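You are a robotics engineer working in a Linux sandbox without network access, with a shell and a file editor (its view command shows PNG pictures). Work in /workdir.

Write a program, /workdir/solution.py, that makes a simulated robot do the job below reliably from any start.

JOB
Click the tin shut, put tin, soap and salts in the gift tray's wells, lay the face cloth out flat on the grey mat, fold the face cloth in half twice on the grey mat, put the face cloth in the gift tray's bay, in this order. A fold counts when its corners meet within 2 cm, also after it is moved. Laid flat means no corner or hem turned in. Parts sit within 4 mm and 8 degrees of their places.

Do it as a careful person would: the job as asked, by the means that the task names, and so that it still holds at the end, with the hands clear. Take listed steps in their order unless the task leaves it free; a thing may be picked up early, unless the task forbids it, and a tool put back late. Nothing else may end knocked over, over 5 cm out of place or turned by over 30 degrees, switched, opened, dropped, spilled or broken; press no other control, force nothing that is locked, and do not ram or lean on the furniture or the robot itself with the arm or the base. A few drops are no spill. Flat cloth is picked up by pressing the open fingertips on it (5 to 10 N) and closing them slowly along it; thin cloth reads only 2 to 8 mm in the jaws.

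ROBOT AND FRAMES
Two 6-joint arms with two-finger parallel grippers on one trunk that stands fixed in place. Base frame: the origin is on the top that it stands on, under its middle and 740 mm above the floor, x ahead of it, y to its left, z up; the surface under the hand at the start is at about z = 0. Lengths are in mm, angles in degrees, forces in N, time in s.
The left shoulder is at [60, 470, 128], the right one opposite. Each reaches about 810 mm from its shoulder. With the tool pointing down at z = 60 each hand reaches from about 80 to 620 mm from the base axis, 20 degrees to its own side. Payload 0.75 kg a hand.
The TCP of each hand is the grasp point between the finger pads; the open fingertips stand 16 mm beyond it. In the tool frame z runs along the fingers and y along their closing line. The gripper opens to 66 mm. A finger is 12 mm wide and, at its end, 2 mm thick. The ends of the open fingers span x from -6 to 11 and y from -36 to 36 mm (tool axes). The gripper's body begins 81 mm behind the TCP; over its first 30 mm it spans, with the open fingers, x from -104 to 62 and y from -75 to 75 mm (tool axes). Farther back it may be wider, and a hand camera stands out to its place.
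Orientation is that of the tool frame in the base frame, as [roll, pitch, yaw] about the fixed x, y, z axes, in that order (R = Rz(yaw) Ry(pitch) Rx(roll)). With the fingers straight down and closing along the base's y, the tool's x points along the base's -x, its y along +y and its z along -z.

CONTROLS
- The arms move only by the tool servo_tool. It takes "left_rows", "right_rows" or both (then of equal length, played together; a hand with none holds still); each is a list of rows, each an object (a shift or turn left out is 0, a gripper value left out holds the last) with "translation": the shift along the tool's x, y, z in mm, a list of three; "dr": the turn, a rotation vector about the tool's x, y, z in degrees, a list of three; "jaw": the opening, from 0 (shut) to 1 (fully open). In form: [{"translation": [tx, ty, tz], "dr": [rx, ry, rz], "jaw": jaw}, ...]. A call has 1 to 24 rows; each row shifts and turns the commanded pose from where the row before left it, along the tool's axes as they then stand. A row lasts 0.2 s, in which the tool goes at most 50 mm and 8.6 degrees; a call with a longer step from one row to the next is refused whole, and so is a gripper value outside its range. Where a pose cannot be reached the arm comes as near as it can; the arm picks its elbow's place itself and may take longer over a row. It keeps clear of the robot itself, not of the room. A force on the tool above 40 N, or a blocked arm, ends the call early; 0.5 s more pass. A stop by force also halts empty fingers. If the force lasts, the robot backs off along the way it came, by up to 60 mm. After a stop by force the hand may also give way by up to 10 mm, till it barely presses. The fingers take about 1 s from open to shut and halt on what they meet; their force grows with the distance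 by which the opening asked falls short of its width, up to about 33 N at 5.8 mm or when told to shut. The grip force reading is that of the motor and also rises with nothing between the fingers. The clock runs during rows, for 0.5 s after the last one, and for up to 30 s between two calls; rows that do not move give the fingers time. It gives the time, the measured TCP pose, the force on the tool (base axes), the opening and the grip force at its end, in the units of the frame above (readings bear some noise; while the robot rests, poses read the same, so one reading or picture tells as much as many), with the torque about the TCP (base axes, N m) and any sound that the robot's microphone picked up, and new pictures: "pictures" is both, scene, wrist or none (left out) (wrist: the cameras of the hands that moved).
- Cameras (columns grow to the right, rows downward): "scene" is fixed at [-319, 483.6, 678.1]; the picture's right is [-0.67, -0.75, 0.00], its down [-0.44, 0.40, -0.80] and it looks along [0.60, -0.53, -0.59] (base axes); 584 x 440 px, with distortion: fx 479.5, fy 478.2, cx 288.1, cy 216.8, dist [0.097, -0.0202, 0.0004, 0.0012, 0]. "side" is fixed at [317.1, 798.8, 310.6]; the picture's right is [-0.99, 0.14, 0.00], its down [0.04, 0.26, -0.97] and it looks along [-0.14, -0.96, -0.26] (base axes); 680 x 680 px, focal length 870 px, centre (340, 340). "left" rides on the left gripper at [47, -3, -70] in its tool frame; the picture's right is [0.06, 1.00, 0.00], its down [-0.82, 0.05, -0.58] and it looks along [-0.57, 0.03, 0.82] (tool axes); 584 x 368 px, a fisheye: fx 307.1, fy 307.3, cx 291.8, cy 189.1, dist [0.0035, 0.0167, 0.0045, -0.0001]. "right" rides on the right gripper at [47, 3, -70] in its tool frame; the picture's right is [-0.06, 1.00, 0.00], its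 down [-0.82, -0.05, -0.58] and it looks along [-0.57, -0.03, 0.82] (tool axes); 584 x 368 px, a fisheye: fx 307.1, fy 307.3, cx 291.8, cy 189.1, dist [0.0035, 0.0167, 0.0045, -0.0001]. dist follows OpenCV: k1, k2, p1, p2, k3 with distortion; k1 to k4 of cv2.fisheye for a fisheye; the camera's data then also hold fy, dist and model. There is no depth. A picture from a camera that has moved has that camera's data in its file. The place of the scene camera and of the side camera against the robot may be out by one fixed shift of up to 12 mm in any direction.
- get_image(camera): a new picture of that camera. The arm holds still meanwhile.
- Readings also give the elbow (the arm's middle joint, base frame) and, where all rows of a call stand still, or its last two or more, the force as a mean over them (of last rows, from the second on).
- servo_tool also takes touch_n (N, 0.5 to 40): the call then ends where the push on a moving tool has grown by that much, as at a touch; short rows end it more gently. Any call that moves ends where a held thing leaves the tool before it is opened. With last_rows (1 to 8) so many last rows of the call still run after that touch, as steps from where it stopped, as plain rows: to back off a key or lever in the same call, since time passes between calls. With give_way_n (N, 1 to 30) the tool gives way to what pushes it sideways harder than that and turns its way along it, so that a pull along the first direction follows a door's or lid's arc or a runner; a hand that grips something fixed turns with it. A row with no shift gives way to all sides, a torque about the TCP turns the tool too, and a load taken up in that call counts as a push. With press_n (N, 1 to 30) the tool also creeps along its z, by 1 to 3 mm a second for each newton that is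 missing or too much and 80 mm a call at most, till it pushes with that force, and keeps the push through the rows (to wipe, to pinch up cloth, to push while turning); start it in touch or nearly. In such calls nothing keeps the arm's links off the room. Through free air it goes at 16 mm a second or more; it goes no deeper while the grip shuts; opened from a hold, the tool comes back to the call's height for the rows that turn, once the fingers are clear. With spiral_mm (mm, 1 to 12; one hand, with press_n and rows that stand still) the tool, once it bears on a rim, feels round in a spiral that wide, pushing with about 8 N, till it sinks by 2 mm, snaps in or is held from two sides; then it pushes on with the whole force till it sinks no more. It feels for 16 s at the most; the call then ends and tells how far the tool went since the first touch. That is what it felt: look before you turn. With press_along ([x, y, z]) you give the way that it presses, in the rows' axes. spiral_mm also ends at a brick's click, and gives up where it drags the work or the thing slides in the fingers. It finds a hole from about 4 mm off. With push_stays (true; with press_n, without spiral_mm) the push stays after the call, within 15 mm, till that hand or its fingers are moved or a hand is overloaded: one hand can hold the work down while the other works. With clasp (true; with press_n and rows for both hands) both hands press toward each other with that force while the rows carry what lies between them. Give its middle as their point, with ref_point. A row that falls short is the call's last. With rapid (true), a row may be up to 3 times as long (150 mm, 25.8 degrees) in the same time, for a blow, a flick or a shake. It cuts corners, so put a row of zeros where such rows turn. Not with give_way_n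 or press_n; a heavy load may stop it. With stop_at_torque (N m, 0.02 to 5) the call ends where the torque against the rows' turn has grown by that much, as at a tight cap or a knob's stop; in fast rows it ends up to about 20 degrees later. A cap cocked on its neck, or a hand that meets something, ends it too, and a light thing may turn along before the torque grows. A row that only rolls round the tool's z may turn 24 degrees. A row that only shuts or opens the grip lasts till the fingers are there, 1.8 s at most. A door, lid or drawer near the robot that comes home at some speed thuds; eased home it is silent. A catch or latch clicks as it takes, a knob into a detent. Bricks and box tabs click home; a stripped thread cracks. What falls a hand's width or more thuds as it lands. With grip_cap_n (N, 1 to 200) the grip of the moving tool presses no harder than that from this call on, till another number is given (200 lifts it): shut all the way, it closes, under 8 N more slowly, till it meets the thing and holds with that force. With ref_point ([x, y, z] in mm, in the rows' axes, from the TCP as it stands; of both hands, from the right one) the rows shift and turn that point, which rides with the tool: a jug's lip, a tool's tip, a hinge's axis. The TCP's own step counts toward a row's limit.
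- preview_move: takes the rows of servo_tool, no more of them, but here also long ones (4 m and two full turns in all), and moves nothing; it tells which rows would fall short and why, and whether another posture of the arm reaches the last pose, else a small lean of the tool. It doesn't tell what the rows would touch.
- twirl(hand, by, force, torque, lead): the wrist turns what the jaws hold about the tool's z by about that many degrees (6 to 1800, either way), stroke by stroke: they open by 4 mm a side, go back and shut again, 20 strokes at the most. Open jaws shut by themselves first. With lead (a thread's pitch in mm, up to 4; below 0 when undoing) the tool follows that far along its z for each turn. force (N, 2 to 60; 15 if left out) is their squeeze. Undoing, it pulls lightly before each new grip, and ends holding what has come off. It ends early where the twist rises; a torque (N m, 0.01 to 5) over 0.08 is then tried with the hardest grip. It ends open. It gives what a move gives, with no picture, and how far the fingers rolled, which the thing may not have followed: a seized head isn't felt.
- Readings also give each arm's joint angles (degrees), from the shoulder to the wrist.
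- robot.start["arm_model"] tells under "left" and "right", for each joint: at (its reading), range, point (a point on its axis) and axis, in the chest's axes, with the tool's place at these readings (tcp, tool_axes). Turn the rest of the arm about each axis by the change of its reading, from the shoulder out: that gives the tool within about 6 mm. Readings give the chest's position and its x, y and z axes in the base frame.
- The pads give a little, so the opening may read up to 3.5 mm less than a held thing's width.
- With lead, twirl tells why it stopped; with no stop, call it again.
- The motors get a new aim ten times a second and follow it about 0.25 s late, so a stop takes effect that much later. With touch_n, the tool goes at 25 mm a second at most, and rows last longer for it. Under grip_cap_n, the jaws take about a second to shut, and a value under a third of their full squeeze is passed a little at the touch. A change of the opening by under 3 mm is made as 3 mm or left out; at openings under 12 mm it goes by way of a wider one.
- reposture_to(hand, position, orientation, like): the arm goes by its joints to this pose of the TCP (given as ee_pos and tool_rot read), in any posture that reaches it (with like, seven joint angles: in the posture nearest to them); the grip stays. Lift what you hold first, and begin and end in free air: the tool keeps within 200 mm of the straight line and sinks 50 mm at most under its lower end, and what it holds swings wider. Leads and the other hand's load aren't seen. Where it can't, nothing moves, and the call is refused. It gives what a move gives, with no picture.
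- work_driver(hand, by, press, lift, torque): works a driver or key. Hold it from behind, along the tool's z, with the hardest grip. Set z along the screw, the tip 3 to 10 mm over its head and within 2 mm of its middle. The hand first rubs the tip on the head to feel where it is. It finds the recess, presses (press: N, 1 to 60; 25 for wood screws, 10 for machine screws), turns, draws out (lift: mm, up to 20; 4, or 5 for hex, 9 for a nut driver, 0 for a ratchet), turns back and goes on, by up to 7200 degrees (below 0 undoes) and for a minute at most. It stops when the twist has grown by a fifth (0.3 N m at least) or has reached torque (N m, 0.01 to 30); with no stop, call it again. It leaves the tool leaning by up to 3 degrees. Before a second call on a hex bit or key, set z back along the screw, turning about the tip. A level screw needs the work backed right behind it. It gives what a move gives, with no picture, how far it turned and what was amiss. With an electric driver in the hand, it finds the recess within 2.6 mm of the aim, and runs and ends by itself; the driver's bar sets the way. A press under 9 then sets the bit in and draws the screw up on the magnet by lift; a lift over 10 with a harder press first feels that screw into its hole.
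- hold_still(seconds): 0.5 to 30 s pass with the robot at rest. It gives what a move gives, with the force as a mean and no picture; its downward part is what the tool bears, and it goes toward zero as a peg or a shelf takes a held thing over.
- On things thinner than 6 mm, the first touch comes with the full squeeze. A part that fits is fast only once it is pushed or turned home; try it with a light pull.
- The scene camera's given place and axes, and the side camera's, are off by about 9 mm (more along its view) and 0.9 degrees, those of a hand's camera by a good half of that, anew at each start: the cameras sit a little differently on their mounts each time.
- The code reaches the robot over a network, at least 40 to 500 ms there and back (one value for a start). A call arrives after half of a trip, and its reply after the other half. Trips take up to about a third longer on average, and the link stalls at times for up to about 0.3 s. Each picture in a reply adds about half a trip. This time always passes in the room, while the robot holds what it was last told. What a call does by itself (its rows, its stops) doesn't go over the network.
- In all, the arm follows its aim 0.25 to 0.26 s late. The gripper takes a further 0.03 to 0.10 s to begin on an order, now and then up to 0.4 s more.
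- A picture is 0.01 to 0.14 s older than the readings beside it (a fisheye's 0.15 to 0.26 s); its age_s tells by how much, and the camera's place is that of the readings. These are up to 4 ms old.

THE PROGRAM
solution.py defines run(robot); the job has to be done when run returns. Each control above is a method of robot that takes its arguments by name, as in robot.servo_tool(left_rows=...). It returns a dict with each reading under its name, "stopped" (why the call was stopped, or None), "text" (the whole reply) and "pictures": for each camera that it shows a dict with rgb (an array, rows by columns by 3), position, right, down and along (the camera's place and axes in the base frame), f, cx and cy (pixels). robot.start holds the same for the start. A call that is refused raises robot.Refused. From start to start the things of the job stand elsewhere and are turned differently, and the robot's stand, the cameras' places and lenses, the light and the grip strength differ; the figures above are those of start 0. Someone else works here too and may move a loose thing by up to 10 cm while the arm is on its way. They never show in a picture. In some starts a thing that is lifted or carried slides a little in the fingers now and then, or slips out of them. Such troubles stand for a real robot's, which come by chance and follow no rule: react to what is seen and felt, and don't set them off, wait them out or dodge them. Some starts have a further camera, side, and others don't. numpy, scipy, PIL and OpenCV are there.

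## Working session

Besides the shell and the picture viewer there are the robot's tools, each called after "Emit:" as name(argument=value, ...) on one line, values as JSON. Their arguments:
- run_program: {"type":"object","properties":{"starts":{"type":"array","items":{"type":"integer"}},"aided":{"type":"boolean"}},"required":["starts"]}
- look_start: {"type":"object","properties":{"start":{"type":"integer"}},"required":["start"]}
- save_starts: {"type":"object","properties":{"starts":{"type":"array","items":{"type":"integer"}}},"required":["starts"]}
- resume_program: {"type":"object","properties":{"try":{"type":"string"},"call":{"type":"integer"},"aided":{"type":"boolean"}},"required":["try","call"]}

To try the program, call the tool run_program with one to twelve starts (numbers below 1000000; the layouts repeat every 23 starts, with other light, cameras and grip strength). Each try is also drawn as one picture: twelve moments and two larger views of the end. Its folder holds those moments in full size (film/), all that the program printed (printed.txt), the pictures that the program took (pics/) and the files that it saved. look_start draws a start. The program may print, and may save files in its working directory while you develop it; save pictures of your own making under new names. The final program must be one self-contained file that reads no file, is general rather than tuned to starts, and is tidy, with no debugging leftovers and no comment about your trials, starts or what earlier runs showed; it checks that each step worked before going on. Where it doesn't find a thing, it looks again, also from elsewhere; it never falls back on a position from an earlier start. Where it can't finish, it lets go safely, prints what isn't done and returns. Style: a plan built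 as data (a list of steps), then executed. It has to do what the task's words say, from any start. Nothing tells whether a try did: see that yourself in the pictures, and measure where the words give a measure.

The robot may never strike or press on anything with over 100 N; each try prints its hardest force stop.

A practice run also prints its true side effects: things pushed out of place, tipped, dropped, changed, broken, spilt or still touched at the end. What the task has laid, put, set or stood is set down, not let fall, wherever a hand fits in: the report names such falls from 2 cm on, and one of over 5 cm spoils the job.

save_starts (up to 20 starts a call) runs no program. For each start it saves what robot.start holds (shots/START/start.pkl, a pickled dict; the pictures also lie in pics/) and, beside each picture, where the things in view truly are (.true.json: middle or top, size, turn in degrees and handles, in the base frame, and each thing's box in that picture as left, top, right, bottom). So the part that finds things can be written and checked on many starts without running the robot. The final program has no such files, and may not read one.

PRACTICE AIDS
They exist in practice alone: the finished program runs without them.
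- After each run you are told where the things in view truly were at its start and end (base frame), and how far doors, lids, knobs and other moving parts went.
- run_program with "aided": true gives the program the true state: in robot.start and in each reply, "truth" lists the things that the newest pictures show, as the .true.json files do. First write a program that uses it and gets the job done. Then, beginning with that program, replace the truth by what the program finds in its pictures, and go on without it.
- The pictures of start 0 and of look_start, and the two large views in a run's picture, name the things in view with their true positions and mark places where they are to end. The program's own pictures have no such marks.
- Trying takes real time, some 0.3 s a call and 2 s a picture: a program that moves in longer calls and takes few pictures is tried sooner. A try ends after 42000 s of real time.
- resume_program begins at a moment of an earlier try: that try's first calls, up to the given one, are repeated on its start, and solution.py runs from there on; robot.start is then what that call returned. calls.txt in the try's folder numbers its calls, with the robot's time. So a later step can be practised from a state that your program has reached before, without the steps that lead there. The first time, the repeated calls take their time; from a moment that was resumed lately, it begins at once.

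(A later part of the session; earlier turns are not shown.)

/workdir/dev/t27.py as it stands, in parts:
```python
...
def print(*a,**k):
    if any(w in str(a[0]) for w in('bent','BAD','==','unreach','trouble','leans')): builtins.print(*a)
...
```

```bash
cd /workdir; ls runs | tail -15; cat dev/t107.py; tail -40 runs/097_start714/calls.txt | cut -c1-200
```

```text
096_start631
096_start632
096_start633
097_start712
097_start713
097_start714
097_start715
097_start716
097_start717
097_start718
097_start719
097_start720
097_start721
097_start722
097_start723
import sys,glob,numpy as np
for d in sorted(glob.glob('runs/%03d_start*'%int(sys.argv[1]))):
    t=np.array([0]+[float(l.split()[1]) for l in open(d+'/calls.txt')]); D=np.r_[0,np.diff(t)]
    P=[n for n in range(90,len(D)-4) if D[n-1]<1.25 and D[n-2]<1.9 and 3.9<D[n]<5.6 and D[n+1]>1.2]
    print(d,len(D)-1,[(n,D[n-2:n+5].round(1).tolist()) for n in P[-4:]])
158 394.6 s servo_tool
159 395.6 s servo_tool
160 396.4 s servo_tool
161 399.3 s servo_tool
162 400.5 s servo_tool
163 402.0 s servo_tool
164 403.0 s servo_tool
165 403.8 s servo_tool
166 406.6 s servo_tool
167 407.9 s servo_tool
168 413.3 s servo_tool
169 414.6 s servo_tool
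170 417.2 s servo_tool
171 422.9 s servo_tool
172 425.0 s servo_tool
173 427.6 s servo_tool
174 432.2 s servo_tool
175 433.6 s servo_tool
176 434.4 s servo_tool
177 437.7 s servo_tool
178 440.5 s servo_tool
179 444.4 s servo_tool
180 448.4 s servo_tool
181 452.9 s servo_tool
182 455.1 s servo_tool
183 456.3 s servo_tool
184 461.8 s servo_tool
185 463.6 s servo_tool
186 466.3 s servo_tool
187 470.5 s servo_tool
188 473.1 s servo_tool
189 474.5 s servo_tool
190 475.8 s servo_tool
191 477.4 s servo_tool
192 479.2 s servo_tool
193 480.4 s servo_tool
194 482.1 s servo_tool
195 484.1 s servo_tool
196 485.3 s servo_tool
197 487.8 s servo_tool
```

```bash
cd /workdir && wc solution.py && cat solution.py | sed -n 1,200p
```

```text
  2281  13257 114055 solution.py
"""Pack the gift tray: shut the tin, fill the wells, then lay out, fold and pack the face cloth.

Both arms are first calibrated on the tray and the mat, as their own cameras see them. The left hand
handles the small parts. The cloth is rubbed flat, folded by turning its hems over, and carried by its
four corners.
"""

import copy
import math
from collections import namedtuple
from functools import partial
from itertools import islice, product

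import cv2
import numpy as np
from scipy import ndimage
from scipy.optimize import least_squares
from scipy.spatial.transform import Rotation


class Trouble(Exception):
    """A step that could not be done."""


class DeadEnd(Trouble):
    """A trouble that another try would not mend."""


# ---------------------------------------------------------------- geometry

def turn(vector):
    """Rotation matrix of a rotation vector in degrees."""
    return cv2.Rodrigues(np.radians(np.asarray(vector, float)))[0]


def turn_of(matrix):
    return np.degrees(Rotation.from_matrix(matrix).as_rotvec())


def frame(position, rotation=None):
    matrix = np.eye(4)
    matrix[:3, 3] = position
    if rotation is not None:
        matrix[:3, :3] = rotation
    return matrix


def flat_frame(x, y, yaw, z=0.0):
    return frame([x, y, z], turn([0, 0, yaw]))


def nudge(step):
    """The frame of a shift and a rotation vector, six numbers."""
    return frame(step[:3], turn(step[3:]))


def inverse(matrix):
    return frame(-matrix[:3, :3].T @ matrix[:3, 3], matrix[:3, :3].T)


def carry(matrix, points):
    return np.asarray(points, float) @ matrix[:3, :3].T + matrix[:3, 3]


def raised(points, z):
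    points = np.asarray(points, float)[..., :2]
    return np.concatenate([points, np.full(points.shape[:-1] + (1,), float(z))], -1)


def norm(vector):
    return np.linalg.norm(vector, axis=-1)


def unit(vector):
    vector = np.asarray(vector, float)
    return vector / (norm(vector)[..., None] + 1e-12)


def bearing(vector):
    return math.degrees(math.atan2(vector[1], vector[0]))


def heading(angle):
    return np.array([math.cos(math.radians(angle)), math.sin(math.radians(angle))])


def across(vector):
    """The vector turned left by a right angle."""
    vector = np.asarray(vector, float)
    return np.stack([-vector[..., 1], vector[..., 0]], -1)


def wrap(angle, period=360.0):
    return (angle + period / 2) % period - period / 2


def distance_to_leg(point, start, end):
    way = end - start
    return norm(start + way * np.clip((point - start) @ way / (way @ way + 1e-9), 0, 1) - point)


def outside_box(points, centre, size):
    """How far points lie outside a box; below 0 inside it."""
    return (np.abs(points[..., :2] - np.asarray(centre)) - np.asarray(size) / 2).max(-1)


# ---------------------------------------------------------------- cameras

class Camera:
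    """A picture with its lens; `place` takes camera axes to the base frame."""

    def __init__(self, picture):
        axes = np.array([picture["right"], picture["down"], picture["along"]], float).T
        self.rgb = np.asarray(picture["rgb"])
        self.place = frame(picture["position"], Rotation.from_matrix(axes).as_matrix())
        self.focal = np.array([picture["f"], picture.get("fy", picture["f"])], float)
        self.centre = np.array([picture["cx"], picture["cy"]], float)
        self.dist = np.array(picture.get("dist", np.zeros(5)), float)
        self.fisheye = picture.get("model") == "fisheye"

    def _stretch(self, angle):
        k, square = self.dist, angle * angle
        return 1 + square * (k[0] + square * (k[1] + square * (k[2] + square * k[3])))

    def project(self, local):
        """Pixels of points given in camera axes."""
        if self.fisheye:
            radius = np.hypot(local[..., 0], local[..., 1]) + 1e-9
            angle = np.arctan2(radius, local[..., 2])
            flat = local[..., :2] * (angle * self._stretch(angle) / radius)[..., None]
        else:
            k, depth = self.dist, np.maximum(local[..., 2], 1e-3)
            x, y = local[..., 0] / depth, local[..., 1] / depth
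            square = np.minimum(x * x + y * y, 2.0)
            gain = 1 + square * (k[0] + square * (k[1] + square * k[4]))
            flat = np.stack([x * gain + 2 * k[2] * x * y + k[3] * (square + 2 * x * x),
                             y * gain + k[2] * (square + 2 * y * y) + 2 * k[3] * x * y], -1)
        return flat * self.focal + self.centre

    def pixels(self, points):
        return self.project(carry(inverse(self.place), points))

    def rays(self, pixels):
        """Unit rays of pixels, in camera axes."""
        pixels = np.asarray(pixels, float)
        flat = (pixels - self.centre) / self.focal
        if self.fisheye:
            radius = norm(flat) + 1e-9
            angle = radius
            for _ in range(8):
                angle = radius / self._stretch(angle)
            return np.concatenate([flat * (np.sin(angle) / radius)[..., None], np.cos(angle)[..., None]], -1)
        rays = raised(flat, 1)
        for _ in range(6):
            rays[..., :2] += (pixels - self.project(rays)) / self.focal
        return unit(rays)

    def on_plane(self, pixels, z):
        """Where the pixels' rays meet the level plane at height z."""
        rays = self.rays(pixels) @ self.place[:3, :3].T
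        return self.place[:3, 3] + rays * ((z - self.place[2, 3]) / np.minimum(rays[..., 2], -1e-3))[..., None]


# ---------------------------------------------------------------- arms

DOWN = np.diag([-1.0, 1.0, -1.0])
TIP = np.array([3.5, 0.0, 15.5])
FULL_GAP = 66.0
JOINTS = [0, 1, 3, 4, 5, 6]
JOINT_LAG = np.array([0.1, 0.52, 0.35, 0.07, 0.1, 0.06])


def stance(point, z, yaw, lean=(0.0, 0.0)):
    """A hand's pose: the point between the fingertips, the way its camera faces, and
    the level vector (degrees) by which the fingers point away from straight down."""
    return np.array([point[0], point[1], z, yaw, lean[0], lean[1]], float)


def tool_frame(pose):
    rotation = turn([pose[5], -pose[4], 0]) @ turn([0, 0, pose[3]]) @ DOWN
    return frame(pose[:3] - rotation @ TIP, rotation)


def stance_of(tool, near):
    """The pose of a tool frame, with the equivalent of its yaw that is nearest to `near`."""
    fingers = tool[:3, 2]
    lean = unit(fingers[:2]) * math.degrees(math.atan2(norm(fingers[:2]), -fingers[2]))
    upright = turn([lean[1], -lean[0], 0]).T @ tool[:3, :3]
    tip = carry(tool, TIP)
    return stance(tip, tip[2], near + wrap(bearing(-upright[:, 0]) - near), lean)


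def swung(pose, lean):
    """The pose with the fingers swung about their tips by a further lean."""
    rotation = turn([lean[1], -lean[0], 0]) @ tool_frame(pose)[:3, :3]
    return stance_of(frame(pose[:3] - rotation @ TIP, rotation), pose[3])


def shifted(pose, shift=(0.0, 0.0), up=0.0):
    return pose + np.array([shift[0], shift[1], up, 0, 0, 0])
```

```bash
cd /workdir && printf 'def run(robot):\n    pass\n' > solution.py && cat solution.py
```

```text
def run(robot):
    pass
```

Emit:
resume_program(try="097_start714", call=182)

```text
start 714: the program ran to its end; ended at 455 s after 0 calls; force stops 0; side effects: face cloth is still touched; picture: runs/098_start714/film.png
truly, at the start (base frame, mm): scrub tin middle [242.0, 87.0, 23.0], turned 88.0 degrees; soap bar middle [340.0, 181.0, 20.0], turned 80.0 degrees; bath salt tube middle [244.0, 187.0, 37.0], turned 88.0 degrees; tin lid middle [339.0, 85.0, 12.0], turned 88.0 degrees; face cloth middle [306.0, -437.0, 22.0], its own corners [[272.0, -508.0, 3.0], [355.0, -454.0, 3.0], [352.0, -302.0, 3.0], [209.0, -481.0, 4.0]], 33% lying open; grey mat top [185.0, -110.0, 0.0], turned 90.0 degrees; gift tray's bay top [297.0, 135.0, 6.0], turned 88.0 degrees; gift tray middle [256.0, 136.0, 12.0], turned 88.0 degrees
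truly, at the end (base frame, mm): scrub tin middle [150.0, 99.0, 29.0], turned 88.0 degrees; soap bar middle [150.0, 173.0, 28.0], turned 90.0 degrees; bath salt tube middle [148.0, 244.0, 37.0], turned 91.0 degrees; tin lid middle [150.0, 99.0, 44.0], turned 91.0 degrees; face cloth middle [295.0, 164.0, 19.0], its own corners [[232.0, 221.0, 42.0], [227.0, 228.0, 32.0], [229.0, 230.0, 26.0], [233.0, 220.0, 18.0]], 25% lying open; grey mat top [185.0, -110.0, 0.0], turned 90.0 degrees; gift tray's bay top [296.0, 169.0, 6.0], turned 90.0 degrees; gift tray middle [255.0, 168.0, 12.0], turned 90.0 degrees; cotton bud pot middle [675.0, -380.0, 48.0], turned -75.0 degrees; jar candle middle [665.0, -500.0, 45.0], turned -100.0 degrees
```

```bash
cd /workdir && cat solution.py | head -3; ls runs | tail -3; python3 dev/t107.py 97; ls runs/097_start714/pics | tail -30; python3 - <<'E'
import numpy as np
t=np.array([0]+[float(l.split()[1]) for l in open('/workdir/runs/097_start714/calls.txt')]); D=np.r_[0,np.diff(t)]
print([(n,round(D[n],1)) for n in range(130,len(D))])
E
```

```text
def run(robot):
    pass
097_start722
097_start723
098_start714
runs/097_start712 182 [(105, [1.6, 0.9, 4.4, 1.3, 5.6, 0.9, 2.9]), (127, [1.6, 1.0, 5.1, 2.2, 3.2, 3.3, 1.6]), (141, [1.3, 0.9, 5.2, 1.8, 3.1, 3.4, 1.5]), (172, [1.7, 0.9, 4.8, 3.8, 4.2, 4.7, 2.3])]
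runs/097_start713 186 [(112, [1.4, 0.8, 5.1, 1.6, 3.0, 3.0, 1.4]), (176, [1.3, 0.7, 4.6, 3.6, 4.0, 4.5, 2.6])]
runs/097_start714 197 [(103, [1.5, 0.8, 5.4, 1.3, 5.4, 1.5, 2.6]), (123, [1.5, 0.8, 5.2, 1.7, 3.0, 3.1, 1.4]), (146, [1.1, 0.9, 4.3, 1.4, 3.0, 3.0, 1.4])]
runs/097_start715 192 [(94, [1.6, 0.9, 5.3, 1.4, 5.5, 1.5, 2.9]), (102, [1.5, 0.9, 4.6, 1.5, 5.6, 0.9, 2.8]), (151, [1.3, 0.9, 4.2, 1.5, 3.1, 3.1, 1.5]), (182, [1.4, 0.9, 4.7, 3.8, 4.9, 4.5, 2.4])]
runs/097_start716 186 [(102, [1.7, 1.1, 5.4, 1.2, 3.8, 5.0, 2.6]), (116, [1.5, 0.8, 4.6, 1.6, 3.0, 3.0, 1.5]), (145, [1.1, 0.8, 4.1, 1.4, 3.0, 2.9, 1.4]), (176, [1.3, 0.8, 4.5, 3.6, 3.4, 4.4, 2.2])]
runs/097_start717 198 [(92, [1.4, 0.9, 5.5, 1.3, 5.5, 1.7, 2.8]), (127, [1.5, 0.9, 4.7, 1.9, 3.1, 3.2, 1.5]), (145, [1.2, 0.9, 5.0, 1.4, 3.1, 3.3, 1.4]), (188, [1.4, 0.9, 4.4, 3.7, 3.3, 4.5, 2.5])]
runs/097_start718 231 [(133, [1.4, 0.8, 5.5, 1.3, 5.5, 1.4, 2.8]), (146, [1.4, 0.9, 4.9, 1.2, 4.3, 5.5, 0.8]), (157, [1.5, 0.8, 5.1, 1.6, 3.1, 3.1, 1.5]), (221, [1.4, 0.8, 4.7, 3.6, 4.9, 4.5, 2.2])]
runs/097_start719 189 [(95, [1.6, 1.0, 5.5, 1.5, 5.8, 1.6, 2.9]), (104, [1.6, 1.0, 5.0, 1.4, 3.8, 5.6, 1.0]), (148, [1.4, 1.0, 4.4, 1.7, 3.2, 3.2, 1.6]), (179, [1.6, 0.9, 5.2, 3.7, 4.3, 4.6, 2.8])]
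runs/097_start720 176 [(112, [1.6, 0.9, 4.9, 1.8, 3.1, 3.4, 1.5]), (166, [1.4, 1.0, 4.5, 3.7, 4.1, 4.6, 2.3])]
runs/097_start721 201 [(151, [1.5, 1.1, 4.0, 1.7, 3.3, 3.3, 1.6]), (182, [1.7, 1.1, 4.8, 3.9, 4.2, 4.7, 3.4])]
runs/097_start722 213 [(144, [1.8, 1.1, 5.6, 1.4, 3.8, 5.2, 3.0]), (158, [1.8, 1.0, 5.5, 1.8, 3.3, 3.4, 1.6]), (172, [1.3, 1.0, 4.5, 1.6, 3.2, 3.2, 1.6]), (203, [1.5, 1.0, 4.0, 3.8, 3.4, 4.6, 2.3])]
runs/097_start723 202 [(108, [1.5, 0.9, 5.4, 1.4, 5.5, 1.6, 2.9]), (132, [1.7, 1.0, 5.3, 1.8, 3.2, 3.3, 1.6]), (161, [1.3, 1.0, 5.0, 1.5, 3.2, 3.1, 1.6]), (192, [1.5, 0.9, 5.2, 3.8, 3.4, 4.6, 2.5])]
177_right.json
177_right.png
179_right.json
179_right.png
184_right.json
184_right.png
189_right.json
189_right.png
192_right.json
192_right.png
193_right.json
193_right.png
194_right.json
194_right.png
208_right.json
208_right.png
209_right.json
209_right.png
212_left.json
212_left.png
213_left.json
213_left.png
226_left.json
226_left.png
227_left.json
227_left.png
228_left.json
228_left.png
236_left.json
236_left.png
[(130, np.float64(3.6)), (131, np.float64(4.8)), (132, np.float64(2.7)), (133, np.float64(5.6)), (134, np.float64(1.0)), (135, np.float64(1.3)), (136, np.float64(0.8)), (137, np.float64(2.8)), (138, np.float64(1.2)), (139, np.float64(5.5)), (140, np.float64(1.4)), (141, np.float64(2.7)), (142, np.float64(2.6)), (143, np.float64(1.4)), (144, np.float64(1.1)), (145, np.float64(0.9)), (146, np.float64(4.3)), (147, np.float64(1.4)), (148, np.float64(3.0)), (149, np.float64(3.0)), (150, np.float64(1.4)), (151, np.float64(1.6)), (152, np.float64(3.3)), (153, np.float64(2.5)), (154, np.float64(2.4)), (155, np.float64(2.0)), (156, np.float64(2.7)), (157, np.float64(2.7)), (158, np.float64(5.4)), (159, np.float64(1.0)), (160, np.float64(0.8)), (161, np.float64(2.9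)), (162, np.float64(1.2)), (163, np.float64(1.5)), (164, np.float64(1.0)), (165, np.float64(0.8)), (166, np.float64(2.8)), (167, np.float64(1.3)), (168, np.float64(5.4)), (169, np.float64(1.3)), (170, np.float64(2.6)), (171, np.float64(5.7)), (172, np.float64(2.1)), (173, np.float64(2.6)), (174, np.float64(4.6)), (175, np.float64(1.4)), (176, np.float64(0.8)), (177, np.float64(3.3)), (178, np.float64(2.8)), (179, np.float64(3.9)), (180, np.float64(4.0)), (181, np.float64(4.5)), (182, np.float64(2.2)), (183, np.float64(1.2)), (184, np.float64(5.5)), (185, np.float64(1.8)), (186, np.float64(2.7)), (187, np.float64(4.2)), (188, np.float64(2.6)), (189, np.float64(1.4)), (190, np.float64(1.3)), (191, np.float64(1.6)), (192, np.float64(1.8)), (193, np.float64(1.2)), (194, np.float64(1.7)), (195, np.float64(2.0)), (196, np.float64(1.2)), (197, np.float64(2.5))]
```

```bash
cd /workdir && ls src && grep -n "^def \|^class " tmp/final_097.py | tail -80
```

```text
a_base.py
b_rig.py
c_edges.py
d_world.py
e_cloth_view.py
f_parts_view.py
g_packer.py
h_hands.py
i_folder.py
z_plan.py
21:class Trouble(Exception):
25:class DeadEnd(Trouble):
31:def turn(vector):
36:def turn_of(matrix):
40:def frame(position, rotation=None):
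48:def flat_frame(x, y, yaw, z=0.0):
52:def nudge(step):
57:def inverse(matrix):
61:def carry(matrix, points):
65:def raised(points, z):
70:def norm(vector):
74:def unit(vector):
79:def bearing(vector):
83:def heading(angle):
87:def across(vector):
93:def wrap(angle, period=360.0):
97:def distance_to_leg(point, start, end):
102:def outside_box(points, centre, size):
109:class Camera:
173:def stance(point, z, yaw, lean=(0.0, 0.0)):
179:def tool_frame(pose):
184:def stance_of(tool, near):
193:def swung(pose, lean):
199:def shifted(pose, shift=(0.0, 0.0), up=0.0):
203:class Arm:
303:class Rig:
398:def line_edge(start, end, spacing):
406:def box_corners(centre, size):
410:def box_edge(centre, size, spacing):
415:def ring_edge(centre, radius, spacing):
421:def brightness(rgb):
425:def warmth(rgb):
430:def clear_mask(rgb, margin=4, surely=False):
439:def pinkness(rgb):
446:def cloth_mask(rgb):
452:def hull_mask(pixels, shape):
457:def cover(camera, points):
462:def box_mask(camera, place, size, height, margin):
472:def sample(image, pixels, order=1):
476:def feel_edges(signal, clear, pixels, normals, reach):
489:def picture_normals(project, points, normals, tangents):
496:class Fit:
503:class Edges:
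535:def finger_edges(gap):
551:class Outline(Edges):
594:class PlanView:
632:def room_for_hand(pose, bases):
642:def room_between(first, second):
649:class Sighting:
660:class World:
880:def fit_line(points):
887:def meeting(point_a, way_a, point_b, way_b):
891:class Corner:
901:def outside_polygon(points, polygon):
907:class Sheet:
939:class ClothView:
1072:def tints(rgb, blur=0.9):
1081:def ramp(values, low, high):
1085:def is_teal(rgb):
1090:def is_yellow(rgb):
1100:def is_scrub(rgb):
1106:def is_lilac(rgb):
1111:def cylinder(radius, bottom, top, taper=0.0):
1115:def rounded_box(size, radius):
1123:class Part:
1140:class PartView:
1221:class Hold:
1234:class Packer:
1608:class Hem:
1691:class Hands:
1905:class Folder:
2230:def plan(world):
2251:def clear_hands(world):
2264:def run(robot):
```

Emit:
resume_program(try="097_start714", call=172)

```text
start 714: the program ran to its end; ended at 425 s after 0 calls; force stops 0; side effects: none; picture: runs/099_start714/film.png
truly, at the start (base frame, mm): scrub tin middle [242.0, 87.0, 23.0], turned 88.0 degrees; soap bar middle [340.0, 181.0, 20.0], turned 80.0 degrees; bath salt tube middle [244.0, 187.0, 37.0], turned 88.0 degrees; tin lid middle [339.0, 85.0, 12.0], turned 88.0 degrees; face cloth middle [306.0, -437.0, 22.0], its own corners [[272.0, -508.0, 3.0], [355.0, -454.0, 3.0], [352.0, -302.0, 3.0], [209.0, -481.0, 4.0]], 33% lying open; grey mat top [185.0, -110.0, 0.0], turned 90.0 degrees; gift tray's bay top [297.0, 135.0, 6.0], turned 88.0 degrees; gift tray middle [256.0, 136.0, 12.0], turned 88.0 degrees
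truly, at the end (base frame, mm): scrub tin middle [150.0, 99.0, 29.0], turned 88.0 degrees; soap bar middle [150.0, 173.0, 28.0], turned 90.0 degrees; bath salt tube middle [148.0, 244.0, 37.0], turned 91.0 degrees; tin lid middle [150.0, 99.0, 44.0], turned 91.0 degrees; face cloth middle [220.0, -153.0, 12.0], its own corners [[157.0, -96.0, 23.0], [154.0, -85.0, 17.0], [158.0, -82.0, 11.0], [150.0, -89.0, 6.0]], 28% lying open; grey mat top [185.0, -110.0, 0.0], turned 90.0 degrees; gift tray's bay top [296.0, 169.0, 6.0], turned 90.0 degrees; gift tray middle [255.0, 168.0, 12.0], turned 90.0 degrees; cotton bud pot middle [675.0, -380.0, 48.0], turned -75.0 degrees; jar candle middle [665.0, -500.0, 45.0], turned -100.0 degrees
```

Emit:
resume_program(try="097_start715", call=177)

```text
start 715: the program ran to its end; ended at 469 s after 0 calls; force stops 0; side effects: none; picture: runs/100_start715/film.png
truly, at the start (base frame, mm): scrub tin middle [237.0, 244.0, 23.0], turned 31.0 degrees; soap bar middle [369.0, 215.0, 20.0], turned 23.0 degrees; bath salt tube middle [322.0, 298.0, 37.0], turned 31.0 degrees; tin lid middle [289.0, 162.0, 12.0], turned 31.0 degrees; face cloth middle [350.0, -419.0, 20.0], its own corners [[304.0, -480.0, 3.0], [398.0, -448.0, 3.0], [419.0, -292.0, 3.0], [246.0, -448.0, 4.0]], 35% lying open; grey mat top [185.0, -110.0, 0.0], turned 90.0 degrees; gift tray's bay top [307.0, 225.0, 6.0], turned 31.0 degrees; gift tray middle [286.0, 260.0, 12.0], turned 31.0 degrees; cotton bud pot middle [675.0, -380.0, 48.0], turned -75.0 degrees
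truly, at the end (base frame, mm): scrub tin middle [174.0, 315.0, 29.0], turned 27.0 degrees; soap bar middle [236.0, 355.0, 28.0], turned 31.0 degrees; bath salt tube middle [296.0, 390.0, 37.0], turned 29.0 degrees; tin lid middle [174.0, 315.0, 44.0], turned 31.0 degrees; face cloth middle [223.0, -144.0, 12.0], its own corners [[165.0, -83.0, 21.0], [165.0, -70.0, 18.0], [166.0, -71.0, 10.0], [156.0, -78.0, 5.0]], 27% lying open; grey mat top [185.0, -110.0, 0.0], turned 90.0 degrees; gift tray's bay top [307.0, 225.0, 6.0], turned 31.0 degrees; gift tray middle [286.0, 260.0, 12.0], turned 31.0 degrees; cotton bud pot middle [675.0, -380.0, 48.0], turned -75.0 degrees
```

Emit:
resume_program(try="097_start716", call=171)

```text
start 716: the program ran to its end; ended at 445 s after 0 calls; force stops 0; side effects: none; picture: runs/101_start716/film.png
truly, at the start (base frame, mm): scrub tin middle [267.0, 243.0, 23.0], turned -96.0 degrees; soap bar middle [163.0, 155.0, 20.0], turned -104.0 degrees; bath salt tube middle [259.0, 143.0, 37.0], turned -96.0 degrees; tin lid middle [170.0, 251.0, 12.0], turned -96.0 degrees; face cloth middle [283.0, -552.0, 21.0], its own corners [[271.0, -627.0, 5.0], [336.0, -551.0, 3.0], [285.0, -411.0, 3.0], [194.0, -623.0, 4.0]], 34% lying open; grey mat top [185.0, -210.0, 0.0], turned 90.0 degrees; gift tray's bay top [209.0, 198.0, 6.0], turned -96.0 degrees; gift tray middle [250.0, 194.0, 12.0], turned -96.0 degrees
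truly, at the end (base frame, mm): scrub tin middle [363.0, 251.0, 29.0], turned -99.0 degrees; soap bar middle [354.0, 177.0, 28.0], turned -95.0 degrees; bath salt tube middle [347.0, 108.0, 37.0], turned -96.0 degrees; tin lid middle [363.0, 251.0, 44.0], turned -96.0 degrees; face cloth middle [208.0, -151.0, 12.0], its own corners [[142.0, -99.0, 26.0], [139.0, -86.0, 15.0], [148.0, -79.0, 10.0], [139.0, -86.0, 8.0]], 26% lying open; grey mat top [185.0, -210.0, 0.0], turned 90.0 degrees; gift tray's bay top [209.0, 198.0, 6.0], turned -96.0 degrees; gift tray middle [250.0, 194.0, 12.0], turned -96.0 degrees
```

```bash
cd /workdir && cp tmp/final_097.py solution.py
```

```text
(no output)
```

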